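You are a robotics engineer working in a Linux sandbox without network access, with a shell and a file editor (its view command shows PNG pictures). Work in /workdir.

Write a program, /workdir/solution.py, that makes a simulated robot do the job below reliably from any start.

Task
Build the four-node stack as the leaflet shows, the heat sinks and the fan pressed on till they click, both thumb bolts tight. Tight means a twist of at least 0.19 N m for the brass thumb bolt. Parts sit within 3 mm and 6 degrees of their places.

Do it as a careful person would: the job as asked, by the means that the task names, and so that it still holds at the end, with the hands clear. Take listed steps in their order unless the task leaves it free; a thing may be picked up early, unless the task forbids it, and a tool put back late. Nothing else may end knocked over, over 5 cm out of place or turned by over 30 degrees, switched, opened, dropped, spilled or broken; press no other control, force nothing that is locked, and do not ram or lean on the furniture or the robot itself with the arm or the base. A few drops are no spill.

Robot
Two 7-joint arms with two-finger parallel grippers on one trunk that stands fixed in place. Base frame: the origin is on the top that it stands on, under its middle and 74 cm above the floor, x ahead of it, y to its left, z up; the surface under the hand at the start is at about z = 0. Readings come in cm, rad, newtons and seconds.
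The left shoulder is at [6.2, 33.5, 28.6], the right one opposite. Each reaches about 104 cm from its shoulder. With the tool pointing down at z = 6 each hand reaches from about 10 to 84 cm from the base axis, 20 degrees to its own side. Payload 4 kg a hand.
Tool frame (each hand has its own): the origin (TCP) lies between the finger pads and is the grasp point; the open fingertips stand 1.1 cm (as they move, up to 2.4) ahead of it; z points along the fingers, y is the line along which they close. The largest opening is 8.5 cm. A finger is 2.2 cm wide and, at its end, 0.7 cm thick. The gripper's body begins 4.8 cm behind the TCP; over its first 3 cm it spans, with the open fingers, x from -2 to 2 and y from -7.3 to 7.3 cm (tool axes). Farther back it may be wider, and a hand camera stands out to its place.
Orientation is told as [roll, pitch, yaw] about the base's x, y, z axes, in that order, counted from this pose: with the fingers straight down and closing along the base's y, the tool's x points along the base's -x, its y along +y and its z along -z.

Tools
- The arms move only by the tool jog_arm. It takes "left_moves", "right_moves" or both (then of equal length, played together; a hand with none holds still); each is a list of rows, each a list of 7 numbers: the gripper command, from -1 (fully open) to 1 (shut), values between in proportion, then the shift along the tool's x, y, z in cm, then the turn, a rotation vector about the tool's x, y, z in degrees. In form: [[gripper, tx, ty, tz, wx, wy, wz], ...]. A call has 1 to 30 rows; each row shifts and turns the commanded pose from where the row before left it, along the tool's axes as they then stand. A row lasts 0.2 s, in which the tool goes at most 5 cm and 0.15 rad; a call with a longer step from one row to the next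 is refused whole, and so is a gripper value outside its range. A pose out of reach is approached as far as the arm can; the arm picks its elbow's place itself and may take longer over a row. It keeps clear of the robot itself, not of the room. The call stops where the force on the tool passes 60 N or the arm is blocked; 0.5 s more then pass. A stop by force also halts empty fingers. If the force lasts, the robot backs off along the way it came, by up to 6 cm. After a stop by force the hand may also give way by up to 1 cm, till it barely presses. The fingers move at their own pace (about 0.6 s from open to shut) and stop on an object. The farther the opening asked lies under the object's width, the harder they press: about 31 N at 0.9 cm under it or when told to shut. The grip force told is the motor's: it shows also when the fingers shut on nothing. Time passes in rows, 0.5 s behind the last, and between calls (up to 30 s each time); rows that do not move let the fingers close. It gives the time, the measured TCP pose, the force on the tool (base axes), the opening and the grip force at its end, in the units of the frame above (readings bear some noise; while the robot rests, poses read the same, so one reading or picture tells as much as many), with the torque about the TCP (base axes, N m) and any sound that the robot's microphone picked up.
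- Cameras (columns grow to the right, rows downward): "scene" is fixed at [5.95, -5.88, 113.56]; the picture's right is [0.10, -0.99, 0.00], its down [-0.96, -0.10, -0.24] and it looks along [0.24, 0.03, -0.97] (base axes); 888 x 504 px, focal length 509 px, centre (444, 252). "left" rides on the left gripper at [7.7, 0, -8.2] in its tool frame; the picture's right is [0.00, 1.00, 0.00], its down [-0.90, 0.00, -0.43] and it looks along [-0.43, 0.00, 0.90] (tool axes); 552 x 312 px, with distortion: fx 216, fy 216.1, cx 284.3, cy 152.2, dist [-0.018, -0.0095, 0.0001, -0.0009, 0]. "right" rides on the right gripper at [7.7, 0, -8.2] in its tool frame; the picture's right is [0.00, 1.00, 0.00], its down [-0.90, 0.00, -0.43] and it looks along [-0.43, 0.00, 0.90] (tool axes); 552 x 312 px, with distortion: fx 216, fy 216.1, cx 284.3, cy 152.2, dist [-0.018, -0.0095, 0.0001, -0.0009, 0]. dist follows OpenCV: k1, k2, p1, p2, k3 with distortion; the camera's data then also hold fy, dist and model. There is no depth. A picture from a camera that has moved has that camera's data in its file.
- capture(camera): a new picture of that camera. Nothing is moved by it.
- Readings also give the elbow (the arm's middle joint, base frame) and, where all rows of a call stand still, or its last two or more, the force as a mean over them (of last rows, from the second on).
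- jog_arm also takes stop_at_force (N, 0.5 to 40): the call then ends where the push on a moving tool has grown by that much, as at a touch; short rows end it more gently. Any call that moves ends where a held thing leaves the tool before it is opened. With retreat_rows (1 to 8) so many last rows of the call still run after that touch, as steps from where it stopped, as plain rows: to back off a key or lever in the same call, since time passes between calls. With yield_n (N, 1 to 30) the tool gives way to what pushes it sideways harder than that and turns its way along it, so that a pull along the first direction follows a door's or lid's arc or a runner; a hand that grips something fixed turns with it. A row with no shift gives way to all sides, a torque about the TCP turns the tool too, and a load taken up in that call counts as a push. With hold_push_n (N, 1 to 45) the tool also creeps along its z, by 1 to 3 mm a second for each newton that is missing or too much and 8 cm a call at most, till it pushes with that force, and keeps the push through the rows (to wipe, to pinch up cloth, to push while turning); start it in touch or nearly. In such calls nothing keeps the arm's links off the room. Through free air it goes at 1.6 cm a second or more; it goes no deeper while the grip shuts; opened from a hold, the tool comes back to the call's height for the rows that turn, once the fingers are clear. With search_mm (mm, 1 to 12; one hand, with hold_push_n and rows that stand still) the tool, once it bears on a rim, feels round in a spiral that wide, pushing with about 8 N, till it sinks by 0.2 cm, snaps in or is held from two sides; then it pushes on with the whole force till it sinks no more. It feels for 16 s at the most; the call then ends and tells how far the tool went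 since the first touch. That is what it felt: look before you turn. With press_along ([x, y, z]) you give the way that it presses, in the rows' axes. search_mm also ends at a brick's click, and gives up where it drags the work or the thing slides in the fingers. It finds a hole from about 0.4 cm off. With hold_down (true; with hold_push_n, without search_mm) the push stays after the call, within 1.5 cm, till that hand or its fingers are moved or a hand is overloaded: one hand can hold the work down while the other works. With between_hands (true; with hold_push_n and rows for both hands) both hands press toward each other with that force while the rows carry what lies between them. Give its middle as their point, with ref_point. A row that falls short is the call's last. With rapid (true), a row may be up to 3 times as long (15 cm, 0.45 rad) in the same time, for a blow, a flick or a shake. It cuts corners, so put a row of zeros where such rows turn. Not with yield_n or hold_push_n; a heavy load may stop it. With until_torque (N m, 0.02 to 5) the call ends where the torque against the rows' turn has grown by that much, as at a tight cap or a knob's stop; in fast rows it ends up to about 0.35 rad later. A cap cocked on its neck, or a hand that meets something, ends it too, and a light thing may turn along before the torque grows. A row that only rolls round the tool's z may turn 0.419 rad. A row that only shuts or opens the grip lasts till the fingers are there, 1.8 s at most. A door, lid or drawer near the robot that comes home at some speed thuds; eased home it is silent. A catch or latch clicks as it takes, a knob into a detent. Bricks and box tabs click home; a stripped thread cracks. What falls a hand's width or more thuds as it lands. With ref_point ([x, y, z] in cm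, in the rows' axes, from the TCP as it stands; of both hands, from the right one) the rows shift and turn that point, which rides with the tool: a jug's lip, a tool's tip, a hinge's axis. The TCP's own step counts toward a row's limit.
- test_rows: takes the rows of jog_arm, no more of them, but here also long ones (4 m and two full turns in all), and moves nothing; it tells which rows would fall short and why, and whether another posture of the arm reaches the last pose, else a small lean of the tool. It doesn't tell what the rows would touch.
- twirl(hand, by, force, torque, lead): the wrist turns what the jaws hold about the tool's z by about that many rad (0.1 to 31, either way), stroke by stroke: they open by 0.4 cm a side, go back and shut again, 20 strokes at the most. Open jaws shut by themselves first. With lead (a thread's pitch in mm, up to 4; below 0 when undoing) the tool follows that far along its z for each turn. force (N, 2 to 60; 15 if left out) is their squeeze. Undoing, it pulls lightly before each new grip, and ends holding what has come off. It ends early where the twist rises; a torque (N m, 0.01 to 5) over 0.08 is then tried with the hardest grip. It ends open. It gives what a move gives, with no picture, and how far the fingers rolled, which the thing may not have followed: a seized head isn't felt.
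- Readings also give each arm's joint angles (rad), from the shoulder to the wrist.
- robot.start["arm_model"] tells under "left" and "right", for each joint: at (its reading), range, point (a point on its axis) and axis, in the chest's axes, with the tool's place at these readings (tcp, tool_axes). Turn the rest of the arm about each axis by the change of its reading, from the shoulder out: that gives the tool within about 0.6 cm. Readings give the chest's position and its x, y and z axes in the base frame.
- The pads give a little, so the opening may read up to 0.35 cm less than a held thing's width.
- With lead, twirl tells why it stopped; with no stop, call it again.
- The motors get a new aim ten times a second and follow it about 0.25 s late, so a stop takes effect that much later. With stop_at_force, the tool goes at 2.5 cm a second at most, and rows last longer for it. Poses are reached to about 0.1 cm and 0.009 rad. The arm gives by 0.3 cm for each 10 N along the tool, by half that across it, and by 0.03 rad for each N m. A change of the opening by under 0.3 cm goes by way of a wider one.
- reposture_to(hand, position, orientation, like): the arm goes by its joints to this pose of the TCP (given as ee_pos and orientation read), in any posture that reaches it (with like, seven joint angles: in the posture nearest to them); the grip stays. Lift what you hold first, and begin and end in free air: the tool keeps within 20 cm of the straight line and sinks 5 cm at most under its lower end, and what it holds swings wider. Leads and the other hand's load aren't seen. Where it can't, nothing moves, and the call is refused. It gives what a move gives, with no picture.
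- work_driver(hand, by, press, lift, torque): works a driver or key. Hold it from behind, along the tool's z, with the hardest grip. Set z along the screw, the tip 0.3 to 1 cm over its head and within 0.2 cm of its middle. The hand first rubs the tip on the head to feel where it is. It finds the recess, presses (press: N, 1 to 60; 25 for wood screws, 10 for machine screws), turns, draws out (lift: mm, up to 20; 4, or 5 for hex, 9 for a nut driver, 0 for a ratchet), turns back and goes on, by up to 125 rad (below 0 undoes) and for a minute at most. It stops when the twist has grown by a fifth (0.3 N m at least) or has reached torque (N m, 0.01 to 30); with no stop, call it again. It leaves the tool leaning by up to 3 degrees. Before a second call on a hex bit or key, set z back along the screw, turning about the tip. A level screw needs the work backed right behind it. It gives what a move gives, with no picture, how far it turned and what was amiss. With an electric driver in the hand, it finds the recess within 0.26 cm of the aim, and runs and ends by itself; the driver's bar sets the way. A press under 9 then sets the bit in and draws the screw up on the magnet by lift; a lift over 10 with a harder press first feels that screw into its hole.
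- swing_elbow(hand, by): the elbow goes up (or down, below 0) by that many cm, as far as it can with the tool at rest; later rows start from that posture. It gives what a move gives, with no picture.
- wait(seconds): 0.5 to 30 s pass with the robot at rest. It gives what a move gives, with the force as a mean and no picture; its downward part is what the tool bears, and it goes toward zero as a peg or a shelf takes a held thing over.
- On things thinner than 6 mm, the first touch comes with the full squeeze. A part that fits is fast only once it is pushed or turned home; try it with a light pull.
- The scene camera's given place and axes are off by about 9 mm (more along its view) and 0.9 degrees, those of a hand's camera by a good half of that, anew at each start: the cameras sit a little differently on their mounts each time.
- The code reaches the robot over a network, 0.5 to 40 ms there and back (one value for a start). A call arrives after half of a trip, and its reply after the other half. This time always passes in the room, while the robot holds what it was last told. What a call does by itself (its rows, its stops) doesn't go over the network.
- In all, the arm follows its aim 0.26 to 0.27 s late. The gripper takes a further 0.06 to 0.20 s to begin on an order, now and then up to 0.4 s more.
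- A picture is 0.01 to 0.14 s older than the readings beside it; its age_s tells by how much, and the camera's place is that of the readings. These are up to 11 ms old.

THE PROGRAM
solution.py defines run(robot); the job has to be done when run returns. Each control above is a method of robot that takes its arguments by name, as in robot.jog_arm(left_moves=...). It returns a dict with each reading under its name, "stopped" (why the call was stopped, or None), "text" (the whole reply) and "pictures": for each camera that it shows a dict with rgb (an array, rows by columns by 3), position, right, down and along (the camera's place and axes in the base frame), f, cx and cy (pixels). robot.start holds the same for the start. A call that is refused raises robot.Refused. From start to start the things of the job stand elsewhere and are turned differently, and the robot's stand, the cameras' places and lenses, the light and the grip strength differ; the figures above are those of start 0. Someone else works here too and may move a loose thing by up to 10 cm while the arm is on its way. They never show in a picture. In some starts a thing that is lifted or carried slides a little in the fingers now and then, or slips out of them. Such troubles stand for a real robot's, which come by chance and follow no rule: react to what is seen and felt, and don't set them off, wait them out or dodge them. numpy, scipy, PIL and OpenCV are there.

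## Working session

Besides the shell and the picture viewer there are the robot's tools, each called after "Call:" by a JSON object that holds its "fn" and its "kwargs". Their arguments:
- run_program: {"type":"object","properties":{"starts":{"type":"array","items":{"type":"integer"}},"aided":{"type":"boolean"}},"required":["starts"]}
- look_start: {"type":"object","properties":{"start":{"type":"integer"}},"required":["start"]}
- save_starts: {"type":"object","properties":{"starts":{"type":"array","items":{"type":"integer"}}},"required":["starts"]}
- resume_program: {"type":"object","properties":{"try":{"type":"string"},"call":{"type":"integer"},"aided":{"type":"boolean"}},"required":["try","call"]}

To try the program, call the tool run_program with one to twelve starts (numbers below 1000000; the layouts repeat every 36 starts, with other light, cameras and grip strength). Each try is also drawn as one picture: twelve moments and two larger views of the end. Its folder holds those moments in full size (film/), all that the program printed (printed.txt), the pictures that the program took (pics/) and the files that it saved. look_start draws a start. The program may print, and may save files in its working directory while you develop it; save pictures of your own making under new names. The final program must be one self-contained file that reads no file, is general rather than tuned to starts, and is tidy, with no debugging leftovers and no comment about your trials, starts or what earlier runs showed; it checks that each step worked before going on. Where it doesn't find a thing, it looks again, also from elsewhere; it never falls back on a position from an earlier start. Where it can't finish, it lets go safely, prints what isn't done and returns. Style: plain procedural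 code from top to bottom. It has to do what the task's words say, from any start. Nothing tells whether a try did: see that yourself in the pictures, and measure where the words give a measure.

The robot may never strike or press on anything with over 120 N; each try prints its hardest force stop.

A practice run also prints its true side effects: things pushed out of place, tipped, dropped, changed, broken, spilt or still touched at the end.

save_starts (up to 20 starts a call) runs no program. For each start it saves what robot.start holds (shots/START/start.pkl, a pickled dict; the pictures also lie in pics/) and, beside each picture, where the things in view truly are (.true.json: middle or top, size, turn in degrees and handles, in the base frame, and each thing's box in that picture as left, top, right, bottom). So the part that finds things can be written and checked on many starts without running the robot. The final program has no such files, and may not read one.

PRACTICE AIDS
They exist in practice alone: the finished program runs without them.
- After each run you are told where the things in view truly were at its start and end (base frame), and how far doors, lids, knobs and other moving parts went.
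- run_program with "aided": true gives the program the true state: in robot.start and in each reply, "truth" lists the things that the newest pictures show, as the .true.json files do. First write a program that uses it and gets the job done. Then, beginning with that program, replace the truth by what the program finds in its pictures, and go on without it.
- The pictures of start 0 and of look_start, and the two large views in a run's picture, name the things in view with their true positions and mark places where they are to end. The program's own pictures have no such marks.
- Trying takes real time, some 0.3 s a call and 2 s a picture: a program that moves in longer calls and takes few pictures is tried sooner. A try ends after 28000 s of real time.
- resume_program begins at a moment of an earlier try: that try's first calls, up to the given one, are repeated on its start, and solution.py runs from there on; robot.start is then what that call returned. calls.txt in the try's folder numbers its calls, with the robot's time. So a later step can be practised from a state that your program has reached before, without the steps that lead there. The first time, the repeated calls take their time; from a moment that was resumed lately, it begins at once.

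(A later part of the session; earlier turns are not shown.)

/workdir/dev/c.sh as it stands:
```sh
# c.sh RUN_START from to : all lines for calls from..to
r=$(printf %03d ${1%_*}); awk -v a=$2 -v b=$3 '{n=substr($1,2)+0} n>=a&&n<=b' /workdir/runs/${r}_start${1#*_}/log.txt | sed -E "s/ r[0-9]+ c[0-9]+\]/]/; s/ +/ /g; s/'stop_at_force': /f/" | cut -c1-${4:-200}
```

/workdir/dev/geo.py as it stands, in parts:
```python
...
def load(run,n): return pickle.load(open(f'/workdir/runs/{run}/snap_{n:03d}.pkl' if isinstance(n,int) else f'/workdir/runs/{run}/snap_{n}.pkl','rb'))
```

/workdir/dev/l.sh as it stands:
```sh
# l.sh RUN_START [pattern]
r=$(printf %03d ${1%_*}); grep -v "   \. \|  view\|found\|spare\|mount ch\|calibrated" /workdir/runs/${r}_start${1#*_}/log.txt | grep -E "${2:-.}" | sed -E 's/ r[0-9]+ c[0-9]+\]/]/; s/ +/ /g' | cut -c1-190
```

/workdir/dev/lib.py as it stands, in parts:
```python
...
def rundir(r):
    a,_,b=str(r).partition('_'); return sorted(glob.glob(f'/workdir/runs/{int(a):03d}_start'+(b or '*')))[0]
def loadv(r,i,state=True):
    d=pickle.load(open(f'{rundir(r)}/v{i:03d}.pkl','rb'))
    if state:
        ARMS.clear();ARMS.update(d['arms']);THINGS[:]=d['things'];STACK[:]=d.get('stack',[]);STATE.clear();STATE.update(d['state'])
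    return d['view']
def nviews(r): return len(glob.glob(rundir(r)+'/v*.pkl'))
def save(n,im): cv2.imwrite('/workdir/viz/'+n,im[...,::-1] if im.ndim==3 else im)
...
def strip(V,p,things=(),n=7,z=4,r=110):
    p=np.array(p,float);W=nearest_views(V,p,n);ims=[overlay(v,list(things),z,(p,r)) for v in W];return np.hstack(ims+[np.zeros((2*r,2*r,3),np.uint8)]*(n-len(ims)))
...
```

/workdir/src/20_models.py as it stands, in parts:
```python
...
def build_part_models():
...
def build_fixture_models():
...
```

View /workdir/runs/021_start37/film.png

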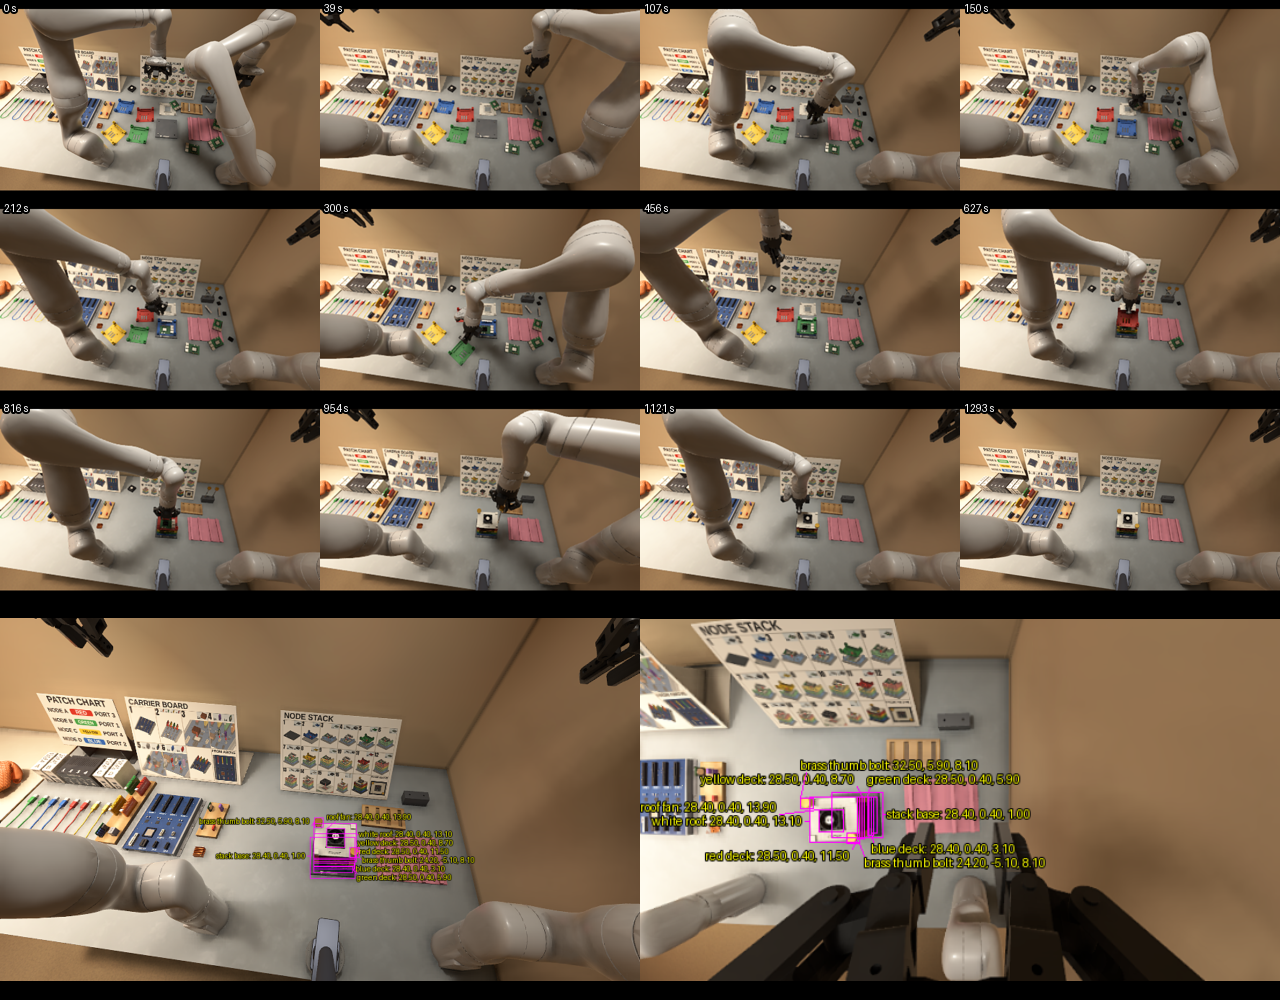

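```bash
cd /workdir && sh dev/c.sh 21_37 143 156 170 | grep -v "view\|\. "; for s in 36 38 41 46 48; do tail -1 runs/021_start$s/log.txt; done; tail -1 runs/021_start37/log.txt;  sh dev/l.sh 21_36 "PLAN|MISS|SLID|TIGHT|knob|ROOM|TRUE diff|RESULT|stack|REFUS" | sed -E 's/tool \[.*//' | cut -c1-130
```

```text
[151 267s] TRUE load green deck off(tool mm) [-1.89 0.12 -0.74] tilt 0 0
[154 270s] TRUE load green deck off(tool mm) [-1.74 0.1 -0.58] tilt 10 10
[1165 2143s r1978 c273] END
[1135 2240s r2129 c161] END
[3212 4537s r4581 c84] END
[1381 2289s r1838 c62] END
[854 1802s r1338 c259] END
[637 1293s r1193 c45] END
[55 75s] ROOM 4.0 30 None
[55 75s] PLAN blue deck seat left 0.5 [41.55 30.12 0.00] yaw -88.1 tilt 0.0 
[59 113s] TRUE differs drive [34.0, 11.9, 1.1] 71.0 0 by [-6.71 31.49 0. ]
[73 139s] PLAN board seat left 0.7 [31.50 -19.25 1.50] yaw -37.6 tilt 0.4 
[90 165s] PLAN drive seat left 0.9 [40.71 -19.59 -0.00] yaw 90.2 tilt 0.0 
[111 200s] PLAN heat sink seat right 2.2 [59.87 -28.71 -0.00] yaw 46.6 tilt 0.0 
[130 237s] PLAN green deck seat right 0.5 [16.34 16.59 -0.00] yaw -101.0 tilt 0.0 
[148 273s] PLAN board seat left 0.9 [16.58 -17.76 -0.11] yaw -35.0 tilt 0.4 
[169 307s] PLAN drive seat right 0.9 [47.70 -18.54 0.50] yaw 4.6 tilt 0.0 
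[190 344s] PLAN heat sink seat right 3.0 [68.55 -29.04 -0.00] yaw 92.5 tilt 0.0 
[209 387s] PLAN yellow deck seat right 0.5 [26.48 31.46 0.00] yaw -90.2 tilt 0.0 
[226 417s] PLAN board seat right 1.6 [34.19 -39.31 -0.16] yaw -11.8 tilt 1.1 
[251 452s] PLAN drive detour left 6.4 [46.02 -35.29 -0.00] yaw 78.0 tilt 0.0 
[272 492s] TRUE differs drive [46.7, 33.3, 1.1] -13.0 0 by [20.84 30.45 -1.7 ]
[278 503s] PLAN drive seat left 0.9 [46.74 33.30 -0.00] yaw 167.2 tilt 0.0 
[296 538s] PLAN heat sink detour right 5.3 [63.66 -39.79 -0.00] yaw 139.5 tilt 0.0 
[325 597s] PLAN heat sink seat right 1.1 [34.08 29.75 0.00] yaw 119.0 tilt 0.0 
[343 637s] PLAN red deck seat left 0.6 [45.66 14.65 0.00] yaw 178.5 tilt 0.0 
[356 667s] MISS
[368 692s] PLAN red deck seat right 0.8 [45.00 12.24 0.64] yaw 162.4 tilt 5.4 
[390 753s] PLAN board detour left 5.7 [22.89 -35.09 1.33] yaw 113.4 tilt 30.8 
[410 795s] TRUE differs board [43.0, 21.0, 0.8] 106.0 0 by [17.53 23.74 -2.23]
[416 806s] PLAN board seat left 0.7 [43.05 21.02 -0.00] yaw 105.8 tilt 0.0 
[487 910s] PLAN drive seat left 0.8 [34.08 11.92 -0.00] yaw 70.4 tilt 0.0 
[506 951s] PLAN heat sink detour left 6.9 [11.06 -26.93 -0.00] yaw 83.4 tilt 0.0 
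[524 985s] TRUE differs heat sink [17.6, 18.0, 0.7] 164.0 0 by [-6.62 20.64 -2.49]
[530 992s] PLAN heat sink seat right 1.1 [17.56 18.01 0.00] yaw 163.6 tilt 0.0 
[543 1021s] MISS
[546 1024s] TRUE differs heat sink [24.2, 13.8, 1.1] 135.0 90 by [-0.02 16.44 -2.09]
[607 1134s] PLAN heat sink seat right 1.1 [24.06 13.62 0.00] yaw 138.6 tilt 0.0 
[622 1169s] in hand 0.17 [0.4 0. 0.13 0. 0.02 0.02] 0.36 [-0.79 0.03 2.38 -0.02 -0.05 0.12] SLID
[745 1354s] MISS
[748 1356s] TRUE differs heat sink [24.5, 16.5, 1.1] 30.0 90 by [ 0.28 19.14 -2.09]
[754 1369s] PLAN heat sink seat right 1.5 [24.61 16.14 0.28] yaw -150.3 tilt 5.4 
[765 1406s] in hand 0.1 [-0.6 0.01 -0.15 -0. -0.11 0. ] 0.14 [-0.58 0.04 -0.49 -0. -0.11 -0.02] SLID
[867 1531s] MISS
[870 1534s] TRUE differs heat sink [34.4, 13.4, 1.1] -159.0 90 by [10.42 16.16 -2.09]
[876 1549s] PLAN heat sink seat left 1.3 [34.34 13.37 -0.00] yaw 21.1 tilt 0.0 
[890 1579s] in hand 0.28 [-1.29 -0.03 -0.24 0. -0.17 -0. ] 0.4 [-0.85 -0.03 -1.25 -0.01 -0.06 0.04] SLID
[989 1703s] MISS
[992 1705s] TRUE differs heat sink [38.5, 13.8, 1.1] -177.0 90 by [14.52 16.56 -2.09]
[998 1716s] PLAN heat sink detour left 7.5 [38.33 13.12 1.40] yaw 109.1 tilt 90.0 
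[1012 1759s] TRUE differs heat sink [38.3, 13.7, 1.1] -173.0 90 by [14.32 16.46 -2.09]
[1074 1870s] PLAN heat sink seat right 4.8 [31.37 -1.35 5.95] yaw 84.0 tilt 95.1 
[1085 1922s] MISS
[1097 1940s] PLAN heat sink push left 34.6 [38.39 13.15 1.10] yaw -172.4 tilt 90.0 
[1110 1982s] TRUE differs heat sink [35.3, 13.0, 1.1] -169.0 90 by [11.32 15.76 -2.09]
[1119 2002s] PLAN heat sink push left 34.6 [35.46 12.45 1.10] yaw -169.8 tilt 90.0 
[1130 2040s] TRUE differs heat sink [32.1, 12.5, 1.1] -171.0 90 by [ 8.12 15.26 -2.09]
[1139 2054s] PLAN heat sink push right 34.6 [32.21 11.89 1.10] yaw -171.4 tilt 90.0 
[1153 2098s] TRUE differs heat sink [35.0, 13.1, 1.1] -170.0 90 by [11.02 15.86 -2.09]
[1165 2143s] RESULT ['fit the heat sink', 'fit the roof', 'fit the fan', 'fit the bolt', 'fit the bolt', 'tighten a bolt', 'tighte
```

```bash
cd /workdir && cat > dev/m.sh <<'EOF'
# m.sh RUN_START : short story: only plans that are not plain, or that were followed by trouble
sh /workdir/dev/l.sh $1 "PLAN|MISS|SLID|TIGHT|ROOM|TRUE diff|RESULT|stack|REFUS|label|CRASH|Error|NOTE" | sed -E 's/tool \[.*//; s/ by \[.*//; s/TRUE differs/TRUE/; s/heat sink/sink/g; s/-?0\.00\]/0]/; s/ tilt 0\.0//' | awk '/PLAN/&&/ seat /{ if(bad) print; else held=$0; bad=0; next} {if(held) print held; held=""; print; if(/MISS|PLAN/) bad=1}' | cut -c1-${2:-125}
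EOF
sh dev/m.sh 21_38; echo; sh dev/m.sh 21_46; echo;  sh dev/m.sh 21_48; echo; sh dev/m.sh 21_41
```

```text
[54 74s] ROOM 5.246231907099412 30 None
[54 74s] PLAN blue deck seat left 1.2 [34.50 -12.25 0] yaw -89.9 
[58 112s] TRUE sink [41.0, -79.0, 0.7] -146.0 0
[111 215s] PLAN sink seat right 2.0 [7.73 -62.58 0] yaw 155.9 
[119 232s] MISS
[128 245s] PLAN sink seat right 2.0 [13.11 -66.36 0] yaw 153.7 
[144 271s] PLAN green deck seat left 2.3 [23.62 -28.73 0] yaw -88.6 
[158 295s] in hand 0.17 [-0.81 -0.11 -0.02 -0.01 0.44 0.04] 0.45 [ 0.46 -0.01 2.04 -0.53 6.63 0.07] SLID
[165 306s] PLAN board seat right 2.0 [37.47 -79.29 1.58] yaw 136.0 tilt 3.5 
[178 333s] TRUE sink [41.0, -78.9, 0.7] -146.0 0
[185 343s] PLAN drive seat right 2.5 [32.50 -48.02 0] yaw 91.2 
[197 367s] in hand 0.2 [-0.05 -0.18 0.01 0. -0.06 -0.31] 0.33 [ 0.77 -0.23 3.67 0. -0.2 -0.27] SLID
[241 440s] PLAN board seat right 2.2 [19.55 -81.44 1.13] yaw 87.0 tilt 13.4 
[260 482s] PLAN drive detour right 6.6 [36.36 -87.33 0] yaw 176.5 
[276 515s] TRUE drive [12.0, -81.2, 1.1] -31.0 0
[282 524s] PLAN drive detour right 5.6 [20.33 -62.26 1.95] yaw 0.8 tilt 41.3 
[286 538s] MISS
[298 556s] PLAN drive seat right 1.5 [12.00 -81.41 0] yaw 149.1 
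[319 596s] PLAN sink seat right 3.4 [26.91 -86.09 0] yaw 37.2 
[332 621s] MISS
[335 626s] TRUE sink [39.4, -81.2, 1.3] 35.0 33
[344 641s] PLAN sink seat right 2.3 [40.97 -79.02 0.06] yaw 33.7 tilt 2.5 
[350 660s] MISS
[353 664s] TRUE sink [39.5, -81.1, 1.3] 33.0 32
[353 664s] TRUE sink [41.2, -78.9, 0.7] -147.0 0
[359 675s] PLAN sink seat right 3.6 [41.17 -78.93 0] yaw 33.4 
[365 683s] MISS
[368 686s] TRUE sink [39.6, -81.1, 1.3] 32.0 32
[368 686s] TRUE sink [41.4, -78.8, 0.7] -147.0 0
[374 696s] PLAN sink seat right 5.1 [41.38 -78.93 0] yaw 33.9 
[380 713s] MISS
[383 716s] TRUE sink [39.7, -81.1, 1.3] 32.0 31
[383 716s] TRUE sink [41.5, -78.9, 0.7] -146.0 0
[389 729s] PLAN sink seat right 6.5 [41.53 -78.94 0] yaw 33.7 
[400 759s] TRUE sink [39.2, -81.4, 0.7] 34.0 0
[400 759s] in hand 0.09 [ 0.13 0. 0.01 -0. -0.1 0.01] 0.19 [-1.32 -0.19 3.44 0.02 -0.14 -0.05] SLID
[424 798s] PLAN board seat right 1.9 [30.88 -62.00 1.61] yaw 77.0 tilt 0.9 
[436 821s] in hand 0.18 [ 0.66 -0.12 0.2 -0.02 0.34 -0.31] 0.33 [ 1.16 -0.18 -0.29 0.27 2.48 -0.36] SLID
[443 831s] PLAN drive detour right 6.9 [64.66 -76.58 0] yaw 56.8 
[462 872s] TRUE drive [36.0, -13.6, 1.1] -7.0 0
[468 882s] PLAN drive detour right 6.6 [26.19 4.61 0] yaw 0.3 
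[472 895s] MISS
[481 910s] PLAN drive seat right 2.1 [34.82 19.39 0] yaw 0.6 
[485 922s] MISS
[494 938s] PLAN drive seat left 4.3 [43.52 37.14 0] yaw -179.4 
[501 958s] MISS
[510 972s] PLAN drive detour left 7.5 [60.71 40.15 0] yaw 177.7 
[515 986s] MISS
[647 1208s] PLAN drive seat right 1.6 [36.01 -13.71 0] yaw 174.0 
[751 1390s] PLAN roof seat right 1.2 [40.11 -46.22 0] yaw -92.5 
[773 1431s] stack 0.013526732167887573 [20.92 -45.02 9.80] yaw -104.1 [21.58 -50.70 9.80] yaw -85.8 tilt 0.0
[779 1446s] MISS
[788 1459s] PLAN roof seat right 1.3 [36.06 -23.23 0] yaw 67.8 
[797 1475s] MISS
[809 1492s] PLAN roof seat right 2.5 [36.68 -23.49 0] yaw 66.3 
[820 1530s] MISS
[832 1548s] PLAN roof seat right 3.5 [36.69 -23.21 0] yaw 66.7 
[841 1573s] MISS
[853 1595s] PLAN roof seat right 4.9 [36.66 -23.44 0] yaw 66.6 
[876 1653s] stack 0.01182636902312366 [20.92 -45.02 9.80] yaw -104.1 [21.66 -41.95 9.80] yaw -117.9 tilt 0.0
[882 1666s] MISS
[891 1678s] PLAN roof seat right 1.5 [38.08 -37.70 0] yaw 86.2 
[950 1798s] PLAN bolt seat right 0.7 [52.44 -77.50 0.60] yaw -0.0 
[967 1834s] TIGHTEN right 150 2.4634222495251383 [-0.38 -0.07 -0. 2.29 -0. 0.92 2.83]
[1037 2020s] TIGHTEN right 150 2.4634222495251383 [-0.38 -0.07 -0. 2.29 -0. 0.92 2.48]
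[1059 2053s] TIGHTEN right 150 2.7693721833476825 [-1.05 -0.16 -0. 2.37 -0. 0.94 0.87]
[1135 2240s] RESULT []

[53 69s] ROOM 32.0 10.123803074641668 [0. 2.83 0. ]
[64 117s] TRUE base [25.5, -27.6, 1.0] -88.0 0
[71 131s] stack 0.2034470449663389 [25.55 -28.75 0] yaw -86.0 [25.46 -26.12 -0.00] yaw -87.9 tilt 0.0
[71 131s] ROOM 5.973580407356124 30 None
[71 131s] PLAN blue deck seat left 0.4 [40.26 2.19 0] yaw -79.7 
[176 265s] MISS
[185 280s] PLAN blue deck seat left 0.4 [46.29 1.71 0] yaw -51.5 
[290 413s] MISS
[299 427s] PLAN blue deck seat left 0.6 [38.35 1.04 0] yaw -95.0 
[404 565s] MISS
[413 580s] PLAN blue deck seat left 1.3 [45.35 2.48 0] yaw -60.4 
[518 720s] MISS
[527 736s] PLAN blue deck seat left 0.4 [45.92 1.12 0] yaw -94.1 
[632 869s] MISS
[641 884s] PLAN blue deck seat left 2.0 [47.35 3.08 0] yaw -67.7 
[745 1015s] MISS
[754 1032s] PLAN blue deck seat left 1.0 [43.58 -0.50 0] yaw -92.3 
[773 1072s] stack 0.4573660137770688 [25.47 -26.14 0] yaw -87.7 [25.51 -27.59 -0.00] yaw -87.8 tilt 0.0
[778 1083s] MISS
[787 1096s] PLAN blue deck seat left 0.8 [36.54 1.42 0] yaw -177.5 
[824 1164s] PLAN drive seat right 1.9 [46.17 -39.15 0.50] yaw 10.9 
[838 1195s] in hand 0.13 [ 0.04 -0.16 -0. 0. 0.1 -0.13] 0.16 [ 0.05 -0.19 1.16 0. 0.07 -0.15] SLID
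[925 1338s] PLAN sink seat right 4.4 [37.95 -63.18 0] yaw 28.3 
[937 1375s] in hand 0.21 [-0.11 -0.02 -0. 0. -0.09 -0.01] 0.28 [-2.54 0.14 8.76 -0.02 0.06 0.04] SLID
[991 1474s] PLAN drive seat right 1.7 [47.52 -47.05 0.50] yaw 9.4 
[1011 1509s] PLAN sink detour right 6.8 [56.85 -67.76 0] yaw 157.2 
[1037 1554s] PLAN sink seat left 1.2 [36.51 1.23 0] yaw 107.4 
[1075 1627s] PLAN board seat right 4.3 [44.28 -64.68 0.70] yaw 126.1 tilt 14.3 
[1104 1685s] PLAN drive detour right 5.5 [33.57 -69.44 0] yaw 168.0 
[1119 1715s] TRUE drive [37.9, -58.0, 1.1] -3.0 0
[1125 1724s] PLAN drive seat right 1.3 [37.90 -57.88 0] yaw 175.8 
[1202 1872s] PLAN bolt seat right 0.6 [59.19 -56.63 0.50] yaw 0.0 tilt 1.0 
[1215 1901s] in hand 0.25 [ 0.2 0.08 0.05 -0.1 0.02 -0.07] 0.32 [-1.92 0. 3.7 -0.15 0.02 -0.1 ] SLID
[1219 1912s] PLAN bolt seat right 1.1 [59.03 -61.86 0.48] yaw -0.0 tilt 0.1 
[1229 1943s] in hand 0.0 [ 0. 0. 0. -0. 0. -0.] 0.05 [ 0.62 -0.06 3.45 0.07 -0.01 -0.05] SLID
[1233 1954s] TIGHTEN left 150 2.0 [ 1.16 0.78 0. 1.02 0. 1.34 -2.73]
[1301 2115s] TIGHTEN left 120 3.7156174470752488 [ 1.34 1.04 0. 0.47 0. 1.63 -2.39]
[1381 2289s] RESULT []

[54 71s] ROOM 4.674373927490929 30 None
[71 128s] PLAN board seat left 1.2 [30.44 -28.27 1.32] yaw 22.7 tilt 17.8 
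[99 182s] label -197.90828791737863
[119 222s] PLAN sink seat right 2.5 [61.35 -47.64 0] yaw 94.0 
[135 260s] TRUE sink [37.9, -47.3, 0.7] -115.0 0
[185 352s] PLAN drive seat right 2.3 [59.97 -42.40 0] yaw 25.0 
[206 395s] PLAN sink detour right 6.8 [20.06 -53.13 0] yaw 95.9 
[223 433s] TRUE sink [37.0, 13.6, 0.7] 29.0 0
[229 442s] PLAN sink seat left 1.0 [37.11 13.54 0] yaw 29.1 
[248 477s] PLAN yellow deck seat right 0.6 [22.73 16.99 0] yaw -93.0 
[268 512s] PLAN board detour right 6.3 [38.41 -49.34 1.22] yaw -110.0 tilt 16.5 
[288 551s] TRUE board [38.0, 13.0, 0.8] 18.0 0
[294 562s] PLAN board seat left 0.8 [38.07 12.94 -0.08] yaw 17.8 tilt 0.3 
[315 607s] PLAN drive detour right 5.0 [58.35 -53.22 0] yaw 35.0 
[323 630s] TRUE sink [37.9, -47.2, 0.7] -115.0 0
[339 658s] TRUE drive [40.5, 15.2, 1.1] 83.0 0
[345 671s] PLAN drive seat left 0.9 [40.50 15.20 0] yaw 83.4 
[366 716s] PLAN sink seat right 3.5 [32.98 -52.54 0] yaw 69.7 
[380 752s] in hand 0.17 [-0.3 0.08 -0.07 -0. -0.06 0.02] 0.22 [ 0.08 0. 9.3 0. 0.19 -0. ] SLID
[386 763s] PLAN red deck seat left 0.3 [33.78 0.66 0] yaw -92.2 
[407 801s] PLAN board detour right 9.5 [15.90 -42.31 1.29] yaw -150.0 tilt 17.3 
[427 840s] TRUE board [34.3, 6.5, 0.8] -32.0 0
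[433 849s] PLAN board seat left 0.8 [34.26 6.56 0] yaw -32.1 
[459 909s] TRUE drive [35.4, -37.9, 0.6] 94.0 90
[519 1008s] label -202.5600953433264
[579 1106s] label -267.9207574846776
[579 1106s] PLAN drive push left 34.8 [36.50 -37.88 0.55] yaw -85.5 tilt 90.0 
[595 1155s] TRUE drive [35.5, -41.0, 0.6] 92.0 90
[610 1190s] label 256.52341645219093
[610 1190s] PLAN drive push right 34.6 [36.57 -40.97 0.55] yaw -88.1 tilt 90.0 
[614 1205s] MISS
[633 1241s] label 253.3921336629258
[633 1241s] PLAN drive push right 34.7 [36.54 -40.99 0.55] yaw -88.3 tilt 90.0 
[644 1271s] TRUE drive [35.3, -44.2, 0.6] 89.0 90
[653 1287s] PLAN drive detour right 7.6 [51.64 -47.63 0] yaw 86.7 
[658 1307s] MISS
[678 1347s] label -250.00314621448263
[678 1347s] PLAN drive push right 34.5 [36.37 -44.25 0.55] yaw -90.6 tilt 90.0 
[690 1384s] TRUE drive [35.2, -41.0, 0.6] 90.0 90
[690 1384s] TRUE sink [38.5, -46.3, 0.7] -131.0 0
[699 1403s] PLAN drive detour right 9.6 [51.69 -46.81 0] yaw 86.7 
[708 1444s] MISS
[726 1472s] label -148.58004487439968
[726 1472s] PLAN drive push right 34.6 [36.45 -41.03 0.55] yaw -90.1 tilt 90.0 
[730 1497s] MISS
[742 1516s] PLAN drive detour right 10.1 [51.62 -48.65 0] yaw 86.6 
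[752 1547s] MISS
[771 1583s] label -274.9473491087782
[771 1583s] PLAN drive push right 35.4 [36.28 -41.04 0.55] yaw -89.6 tilt 90.0 
[782 1613s] TRUE drive [35.2, -37.8, 0.6] 91.0 90
[797 1642s] label 232.260464017441
[797 1642s] PLAN drive push left 34.7 [36.19 -37.85 0.55] yaw -87.7 tilt 90.0 
[813 1688s] TRUE drive [34.9, -40.9, 0.6] 88.0 90
[828 1720s] label -172.3183444996834
[828 1720s] PLAN drive detour left 12.0 [35.80 -40.88 0.48] yaw -91.5 tilt 77.9 
[839 1752s] MISS
[844 1762s] TRUE drive [36.9, -44.5, 0.6] 103.0 90
[844 1762s] TRUE sink [40.0, -47.4, 0.7] -97.0 0
[854 1802s] RESULT ['fit the drive', 'fit the sink', 'fit the roof', 'fit the fan', 'fit the bolt', 'fit the bolt', 'tighten 

[54 76s] ROOM 4.0 30 None
[91 178s] PLAN drive seat right 0.9 [46.15 -10.50 0.50] yaw 0.3 
[105 201s] in hand 0.18 [ 0.04 0.19 0.04 -0.02 -0.08 0.21] 0.25 [-0.29 0.36 8.4 -0.04 0.05 0.02] SLID
[112 212s] PLAN sink seat right 1.2 [59.93 -29.17 0] yaw 162.6 
[124 240s] MISS
[136 259s] PLAN sink seat left 2.4 [44.83 -5.92 0.21] yaw 85.8 tilt 6.3 
[256 436s] MISS
[265 451s] PLAN sink seat right 0.9 [33.55 -7.76 0] yaw 34.2 
[378 605s] MISS
[389 622s] PLAN sink seat right 0.9 [13.25 12.14 0] yaw 79.2 
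[504 773s] MISS
[514 786s] PLAN sink seat right 0.9 [14.89 6.23 0] yaw 62.3 
[627 930s] MISS
[637 943s] PLAN sink seat right 1.7 [14.58 8.52 0] yaw 56.6 
[754 1093s] MISS
[765 1112s] PLAN sink seat right 2.5 [14.26 10.76 0] yaw 63.3 
[881 1269s] MISS
[892 1286s] PLAN sink seat right 1.7 [14.13 13.96 0] yaw 74.6 
[1005 1431s] MISS
[1015 1450s] PLAN sink seat right 2.6 [53.61 -38.28 0] yaw 37.1 
[1094 1593s] PLAN sink seat right 3.3 [14.38 8.04 0] yaw 48.0 
[1209 1740s] MISS
[1218 1758s] PLAN sink seat right 0.9 [21.11 12.23 0] yaw 46.8 
[1328 1904s] MISS
[1338 1921s] PLAN sink seat right 0.9 [18.41 15.31 0] yaw 51.0 
[1453 2073s] MISS
[1464 2091s] PLAN sink seat left 3.3 [30.42 -39.55 0] yaw 134.4 
[1484 2135s] PLAN yellow deck seat right 0.6 [25.69 31.83 0] yaw -91.5 
[1497 2160s] MISS
[1509 2180s] PLAN yellow deck seat right 0.5 [23.42 26.65 0] yaw -71.3 
[1528 2233s] PLAN board seat left 1.3 [28.25 -25.83 1.45] yaw -179.6 tilt 16.9 
[1568 2293s] TRUE board [24.7, -2.1, 8.6] 45.0 0
[1589 2328s] PLAN sink seat right 4.1 [12.96 10.07 0] yaw 71.7 
[1703 2475s] MISS
[1713 2492s] PLAN sink seat right 2.5 [19.74 13.32 0] yaw 65.2 
[1826 2643s] MISS
[1835 2656s] PLAN sink seat right 3.7 [14.65 12.43 0] yaw 60.6 
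[1950 2804s] MISS
[1959 2818s] PLAN sink seat right 2.6 [22.19 14.00 0] yaw 76.2 
[1970 2840s] in hand -0.02 [ 0.02 -0.02 -0.02 -0. 0.02 0.02] 0.22 [ 0.51 -0. 2.08 -0.01 -0.07 0.03] SLID
[2075 2977s] MISS
[2084 2992s] PLAN sink seat right 0.9 [27.86 16.91 0] yaw 20.8 
[2198 3144s] MISS
[2209 3169s] PLAN sink seat right 3.3 [13.84 14.99 0] yaw 85.9 
[2322 3319s] MISS
[2332 3338s] PLAN sink seat right 0.9 [26.32 13.96 0] yaw 40.2 
[2341 3352s] MISS
[2351 3368s] PLAN sink seat right 1.1 [31.18 16.75 0] yaw 42.0 
[2461 3515s] MISS
[2471 3533s] PLAN sink seat right 1.7 [21.92 16.34 0] yaw 76.8 
[2583 3680s] MISS
[2593 3696s] PLAN sink seat right 3.7 [13.71 15.07 0] yaw 51.0 
[2704 3843s] MISS
[2715 3861s] PLAN sink seat right 2.5 [21.76 16.66 0] yaw 59.1 
[2829 4012s] MISS
[2840 4028s] PLAN sink seat right 3.0 [21.61 16.87 0] yaw 77.8 
[2955 4175s] MISS
[2964 4192s] PLAN sink seat right 2.5 [18.72 14.48 0] yaw 46.2 
[3075 4338s] MISS
[3084 4354s] PLAN sink seat right 2.9 [17.23 14.93 0] yaw 37.2 
[3200 4518s] MISS
[3212 4537s] RESULT ['fit the sink', 'fit the red deck', 'fit the board', 'fit the drive', 'fit the sink', 'fit the roof', 'f
```

```bash
cd /workdir && grep -n -i "force passed\|passed\|60 N\|blocked\|overload" runs/021_start38/log.txt | cut -c1-260 | head -12; sh dev/c.sh 21_38 751 775 210 | grep -v view
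```

```text
637:[513 983s r750 c88]   . repos l [53.59 48.38 16.06] [ -0.2 -18.8 -81.3] F [-3.4  1.8  3.3] o 7.78  dq=0.23  stops so far: 1, the hardest at 60 N stopped (left hand): the force on the tool passed its limit at 60 N (the readings are from after the stop); the
638:[514 984s r751 c88]   . repos l [53.91 48.4  15.87] [  3.4 -19.  -82.7] F [-3.6 -0.9  1.6] o 7.76  dq=0.25  stops so far: 2, the hardest at 66 N stopped (left hand): the force on the tool passed its limit at 66 N (the readings are from after the stop); the
639:[515 986s r751 c88]   . repos l [54.21 48.59 15.86] [  5.1 -18.5 -83.1] F [-1.6 -0.6  1. ] o 7.23  dq=0.26  stops so far: 3, the hardest at 66 N stopped (left hand): the force on the tool passed its limit at 65 N (the readings are from after the stop); the
651:[528 1013s r765 c88]   . repos l [57.83 43.62 17.7 ] [  16.9    1.5 -154.7] F [-2.6 -1.3  5.9] o 7.09  dq=1.14  stops so far: 4, the hardest at 66 N stopped (left hand): the force on the tool passed its limit at 65 N (the readings are from after the stop);
652:[529 1014s r766 c88]   . repos l [58.08 42.13 19.3 ] [  10.2  -10.3 -143.3] F [ 0.   0.1 -0.2] o 5.58  dq=0.75  stops so far: 5, the hardest at 66 N stopped (left hand): the force on the tool passed its limit at 66 N (the readings are from after the stop);
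653:[530 1017s r767 c88]   . repos l [58.23 41.02 20.23] [   6.2  -16.3 -135.5] F [-4.1 -4.   3.3] o 5.48  dq=0.56  stops so far: 6, the hardest at 66 N stopped (left hand): the force on the tool passed its limit at 62 N (the readings are from after the stop);
654:[531 1019s r768 c88]   . repos l [58.54 40.49 20.61] [   5.6  -18.8 -130.4] F [-1.2 -1.5  1.4] o 3.49  dq=0.45  stops so far: 7, the hardest at 71 N stopped (left hand): the force on the tool passed its limit at 71 N (the readings are from after the stop);
[751 1388s] . jog_a r [ 20.03 -43.75 19.29] [ -0.2 -20.3 166.6] F [ 0.1 -0.7 0.7] o 3.21 {f15} stops so far: 7, the hardest at 71 N
[751 1390s] PLAN roof seat right 1.2 [40.11 -46.22 -0.00] yaw -92.5 tilt 0.0 tool [0.15 0.00 2.55] yaw 180.0 tilt 170.0 6.5 
[752 1390s] . jog_a r [ 20.03 -43.75 19.28] [ -0.2 -20.3 166.6] F [0.4 0.2 0.3] o 6.53 stops so far: 7, the hardest at 71 N
[753 1392s] . repos r [ 40.16 -46.34 14.57] [ 0.1 9.8 -92.6] F [-0.1 0.7 0.3] o 6.53 dq=0.01 stops so far: 7, the hardest at 71 N
[754 1398s] . repos r [ 40.1 -46.35 7.51] [ 0.1 9.8 -92.6] F [ 0. 0.7 -0.2] o 6.53 dq=0.04 stops so far: 7, the hardest at 71 N
[756 1400s] last look roof 0.34 [ 0.53 -0.39 0. 0. -0. -0.05]
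[757 1400s] . jog_a r [ 39.97 -46.47 2.5 ] [ 0.1 9.8 -92.6] F [-0.7 -0.3 0.3] o 6.53 {f6} stops so far: 7, the hardest at 71 N
[758 1403s] . jog_a r [ 39.99 -46.45 2.5 ] [ 0.1 9.8 -92.6] F [ 0.7 0.1 -0.2] o 5.67 stops so far: 7, the hardest at 71 N
[759 1405s] . jog_a r [ 40.02 -46.3 7.53] [ 0.1 9.8 -92.6] F [ 0.5 -1. 0.1] o 5.67 {f15} stops so far: 7, the hardest at 71 N
[760 1408s] . repos r [ 40.04 -46.26 19.59] [ 2. 9.5 -80. ] F [-0.8 -0.2 -1.1] o 5.67 dq=0.05 stops so far: 7, the hardest at 71 N
[761 1410s] . repos r [ 20.92 -45.19 20.15] [ 0.1 10. -104.2] F [-0.5 0.7 -0.5] o 5.67 dq=0.10 stops so far: 7, the hardest at 71 N
[763 1412s] TRUE load roof off(tool mm) [0.25 0.02 2.79] tilt 0 0
[763 1412s] support red deck 0.06 [-0.26 0.08 -0. 0. 0. -0.14]
[764 1412s] . repos r [ 21.32 -46.8 31.99] [ 0. 0.1 -80.1] F [-0.3 -0.1 -0.1] o 5.67 dq=0.05 stops so far: 7, the hardest at 71 N
[765 1414s] . repos r [ 21.32 -46.78 24.96] [ 0. 0.2 -80.2] F [ 1.2 0.8 -0.5] o 5.67 dq=0.03 stops so far: 7, the hardest at 71 N
[767 1417s] TRUE load roof off(tool mm) [0.22 0.42 2.44] tilt 9 10
[768 1417s] . repos r [ 19.17 -49.73 24.23] [-17.9 0.1 180. ] F [ 0. 0.8 -0.7] o 5.67 dq=0.13 stops so far: 7, the hardest at 71 N
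[770 1422s] TRUE load roof off(tool mm) [ 0.52 -0.29 3.02] tilt 20 20
[771 1422s] . repos r [ 19.33 -46.46 24.94] [ -0.2 -15. 40.2] F [ 0.7 -0.6 -0.6] o 5.67 dq=0.02 stops so far: 7, the hardest at 71 N
[773 1431s] TRUE load roof off(tool mm) [-0.2 -0.1 3.01] tilt 25 25
[773 1431s] stack 0.013526732167887573 [20.92 -45.02 9.80] yaw -104.1 tilt 0.0 [21.58 -50.70 9.80] yaw -85.8 tilt 0.0
[774 1431s] . repos r [ 36.23 -22.87 14.5 ] [-0.7 9.7 64.3] F [ 0.1 -0.2 -0.3] o 5.67 dq=0.03 stops so far: 7, the hardest at 71 N
[775 1436s] . repos r [ 36.21 -22.87 7.46] [ 0.1 9.6 67.7] F [ 0.3 0. -0.3] o 5.67 dq=0.04 stops so far: 7, the hardest at 71 N
```

```bash
cd /workdir && f() { sh dev/c.sh $1 $2 $3 200 | grep -v "view\|TRUE" | sed -E 's/ F \[[^]]*\]//; s/stops so far.*N//; s/stopped .*held.*/LOST/' | cut -c1-130; echo; }; f 21_36 351 354; f 21_36 538 541; f 21_38 326 330; f 21_41 118 122; f 21_41 1492 1495; f 21_38 791 797;  f 21_38 815 820; grep -h -B3 SLID runs/021_start*/log.txt | grep "TRUE load\|SLID" | sed -E 's/ r[0-9]+ c[0-9]+\]/]/; s/ +/ /g; s/in hand ([-0-9.]+) \[[^]]*\]/\1/' | cut -c1-100
```

```text
[351 654s] . jog_a l [45.5 10.74 2.96] [ -0.1 0.1 178.5] o 2.59 {f6}
[352 657s] . jog_a l [45.5 10.74 2.95] [ -0.1 0.1 178.6] o 1.8 
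[353 658s] . jog_a l [45.55 10.67 7.94] [ 0. 0.2 178.5] o 1.8 {f15}
[354 661s] . repos l [43.03 8.49 10.03] [ 0. 0.1 151.5] o 0.01 dq=2.31 LOST

[538 1007s] . jog_a r [17.53 18.05 2.76] [ 0.2 0.1 -106.3] o 3.65 {f6}
[539 1010s] . jog_a r [17.53 18.05 2.75] [ 0.2 0.1 -106.3] o 2.8 
[540 1010s] . jog_a r [17.6 18.02 7.88] [ 0.2 0.1 -106.3] o 2.8 {f15}
[541 1013s] . repos r [22.56 9.2 17.2 ] [ -0.3 0.1 174.1] o 0.0 dq=1.37 heard: thud LOST

[326 607s] . jog_a r [ 26.4 -85.51 3.09] [ -0.1 -32.1 -53. ] o 2.79 
[327 608s] . jog_a r [ 26.37 -85.49 8.06] [ -0.1 -32.1 -53. ] o 2.79 {f15}
[327 611s] REFUSED reposture_to it found no way there; nothing moved [44.48529275132986, -53.797372377204844, 14.612182302825596] 
[327 611s] REFUSED reposture_to it found no way there; nothing moved [44.48527319981839, -53.79737772737496, 14.61217067364345] [-
[327 611s] REFUSED reposture_to it found no way there; nothing moved [42.404568674472074, -53.32098993426764, 13.257965258341699] 
[327 611s] REFUSED reposture_to it found no way there; nothing moved [44.476893499413606, -58.79376265152842, 14.141587896737285] 
[328 611s] . repos r [ 38.78 -80.05 8.1 ] [ -0.1 -32.1 -35. ] o 2.79 dq=0.02 
[329 614s] . jog_a r [ 39. -79.98 4.64] [ -0.1 -32.1 -35. ] o 2.79 {f6}
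[330 616s] . jog_a r [ 38.79 -80.04 4.37] [ 0. -32.1 -35. ] o 2.79 {f3} TOUCH
[330 618s] down [-0.22 0.03 13. ]

[118 221s] . jog_a r [ 59.89 -29.15 2.79] [ 0.1 0. 72.6] o 3.58 {f6}
[119 224s] . jog_a r [ 59.89 -29.15 2.79] [ 0.1 0. 72.6] o 2.78 
[120 225s] . jog_a r [ 59.87 -29.2 7.81] [ 0.1 0. 72.6] o 2.78 {f15}
[121 228s] . repos r [ 59.89 -29.2 19.88] [ 0.1 -0.1 73.1] o 2.78 dq=0.02 
[122 229s] . repos r [35.41 -4.5 12.31] [ 0.1 -0.3 -110.2] o 0.0 dq=0.89 heard: thud LOST

[1492 2147s] . jog_a r [29.59 31.7 3.01] [ -0.1 0.1 -91.5] o 2.56 {f6}
[1493 2150s] . jog_a r [29.6 31.69 3.02] [ -0.1 0.1 -91.5] o 1.78 
[1494 2151s] . jog_a r [29.63 31.6 7.92] [ 0. 0.1 -91.5] o 1.78 {f15}
[1495 2154s] . repos r [28.9 28.23 9.95] [ -0.1 -0.1 -68. ] o 0.0 dq=2.03 LOST

[792 1465s] last look roof 0.32 [ 0.07 0.4 0. -0. 0. -0.1 ]
[793 1465s] . jog_a r [ 36.18 -23.04 2.55] [ 0.2 -10. -112.1] o 6.52 {f6} 
[794 1468s] . jog_a r [ 36.18 -23.03 2.56] [ 0.3 -10. -112.1] o 5.67 
[795 1469s] . jog_a r [ 36.12 -23.18 5.39] [ 0.4 -9.9 -112.1] o 0.01 {f15}  LOST
[796 1471s] . jog_a r [ 36.13 -23.17 5.42] [ 0.4 -9.9 -112.1] o 6.11 
[797 1473s] . jog_a r [ 36.08 -23.12 10.46] [ 0.5 -9.8 -112.1] o 6.11 {f15} 
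[797 1475s] MISS

[815 1518s] . jog_a r [ 36.72 -23.37 2.57] [ 0.2 10. 66.6] o 6.49 {f6} 
[816 1521s] . jog_a r [ 36.71 -23.38 2.57] [ 0.2 10. 66.6] o 5.7 
[817 1522s] . jog_a r [ 36.9 -23.17 7.58] [ 0.2 10. 66.6] o 5.66 {f15} 
[818 1525s] . repos r [ 37.06 -23.19 9.61] [ 0.2 10. 66.6] o 0.0 dq=0.16  LOST
[819 1526s] . jog_a r [ 37.04 -23.19 9.55] [ 0.2 10. 66.6] o 6.12 
[820 1528s] . jog_a r [ 36.96 -23.19 14.53] [ 0.2 10. 66.6] o 6.12 {f15} 
[820 1530s] MISS

[622 1169s] TRUE load heat sink off(tool mm) [ 3.99 -0.35 -4.51] tilt 90 0
[622 1169s] 0.17 0.36 [-0.79 0.03 2.38 -0.02 -0.05 0.12] SLID
[765 1406s] TRUE load heat sink off(tool mm) [-1.74 -0.2 -2.67] tilt 85 0
[765 1406s] 0.1 0.14 [-0.58 0.04 -0.49 -0. -0.11 -0.02] SLID
[890 1579s] TRUE load heat sink off(tool mm) [-0.43 -0.45 -5.2 ] tilt 90 0
[890 1579s] 0.28 0.4 [-0.85 -0.03 -1.25 -0.01 -0.06 0.04] SLID
[384 707s] TRUE load drive off(tool mm) [ 0.47 -0.25 0.4 ] tilt 0 0
[384 707s] 0.19 0.25 [ 0.35 -0.05 1.84 0. 0.19 -0.04] SLID
[158 295s] TRUE load green deck off(tool mm) [0.87 0.1 4.21] tilt 7 0
[158 295s] 0.17 0.45 [ 0.46 -0.01 2.04 -0.53 6.63 0.07] SLID
[197 367s] TRUE load drive off(tool mm) [ 1.59 -0.03 3.98] tilt 2 0
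[197 367s] 0.2 0.33 [ 0.77 -0.23 3.67 0. -0.2 -0.27] SLID
[400 759s] TRUE load heat sink off(tool mm) [ 0.35 -0.33 -0.24] tilt 1 0
[400 759s] 0.09 0.19 [-1.32 -0.19 3.44 0.02 -0.14 -0.05] SLID
[436 821s] TRUE load board off(tool mm) [ 1.3 -0.28 1.27] tilt 3 0
[436 821s] 0.18 0.33 [ 1.16 -0.18 -0.29 0.27 2.48 -0.36] SLID
[105 201s] TRUE load drive off(tool mm) [0.14 0.34 8.8 ] tilt 2 0
[105 201s] 0.18 0.25 [-0.29 0.36 8.4 -0.04 0.05 0.02] SLID
[1970 2840s] -0.02 0.22 [ 0.51 -0. 2.08 -0.01 -0.07 0.03] SLID
[838 1195s] TRUE load drive off(tool mm) [ 0.92 -0.18 -0.13] tilt 1 0
[838 1195s] 0.13 0.16 [ 0.05 -0.19 1.16 0. 0.07 -0.15] SLID
[937 1375s] TRUE load heat sink off(tool mm) [0.25 0.53 0.44] tilt 0 0
[937 1375s] 0.21 0.28 [-2.54 0.14 8.76 -0.02 0.06 0.04] SLID
[1215 1901s] 0.25 0.32 [-1.92 0. 3.7 -0.15 0.02 -0.1 ] SLID
[1229 1943s] 0.0 0.05 [ 0.62 -0.06 3.45 0.07 -0.01 -0.05] SLID
[380 752s] TRUE load heat sink off(tool mm) [ 0.01 0.07 -0.5 ] tilt 0 0
[380 752s] 0.17 0.22 [ 0.08 0. 9.3 0. 0.19 -0. ] SLID
```

```bash
cd /workdir && grep REFUSED runs/021_start*/log.txt | cut -c1-330 | head -3; grep -c REFUSED runs/021_start*/log.txt; cat > /tmp/a.py <<'EOF'
exec(open('/workdir/dev/lib.py').read())
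build_part_models();build_fixture_models()
def vs(r,a,b):
    out=[]
    for i in range(nviews(r)):
        c=pickle.load(open(f'{rundir(r)}/v{i:03d}.pkl','rb'))['calls']
        if a<=c<=b: out.append(loadv(r,i))
    return out
rows=[]
for r,a,b,p in (('21_36',546,612,(24.2,13.8,1.1)),('21_36',990,1004,(38.5,13.8,1.1)),('21_41',257,272,(33.55,-7.76,.7)),('21_41',379,394,(13.25,12.14,.7)),('21_36',520,537,(17.6,18,.7)),('21_48',590,615,(35.5,-41,.6))):
    V=vs(r,a,b);rows.append(strip(V,p,(),5,5 if r!='21_48' else 2,100))
save('a.png',np.vstack(rows))
EOF
python /tmp/a.py
```

```text
runs/021_start36/log.txt:[1006 1748s r1646 c125] REFUSED reposture_to it found no way there; nothing moved [47.053164130036464, 26.225008590142817, 8.070669182229596] [-0.1891191891703221, 0.7399343859283348, 0.0, 1.7674669756727206, -0.5752634688889802, 1.0107590794315675, -0.6564871423582023]
runs/021_start36/log.txt:[1006 1748s r1646 c125] REFUSED reposture_to it found no way there; nothing moved [47.053164130036464, 26.225008590142817, 8.070669182229596] [-0.1891191891703221, 0.7399343859283348, 0.0, 1.7674669756727206, -0.5752634688889802, 1.0107590794315675, -0.6564871423582023]
runs/021_start36/log.txt:[1006 1748s r1646 c125] REFUSED reposture_to it found no way there; nothing moved [47.053164130036464, 26.225008590142817, 8.070669182229596] [-0.1891191891703221, 0.7399343859283348, 0.0, 1.7674669756727206, -0.5752634688889802, 1.0107590794315675, -0.6564871423582023]
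runs/021_start36/log.txt:8
runs/021_start37/log.txt:0
runs/021_start38/log.txt:4
runs/021_start41/log.txt:0
runs/021_start46/log.txt:0
runs/021_start48/log.txt:1
```

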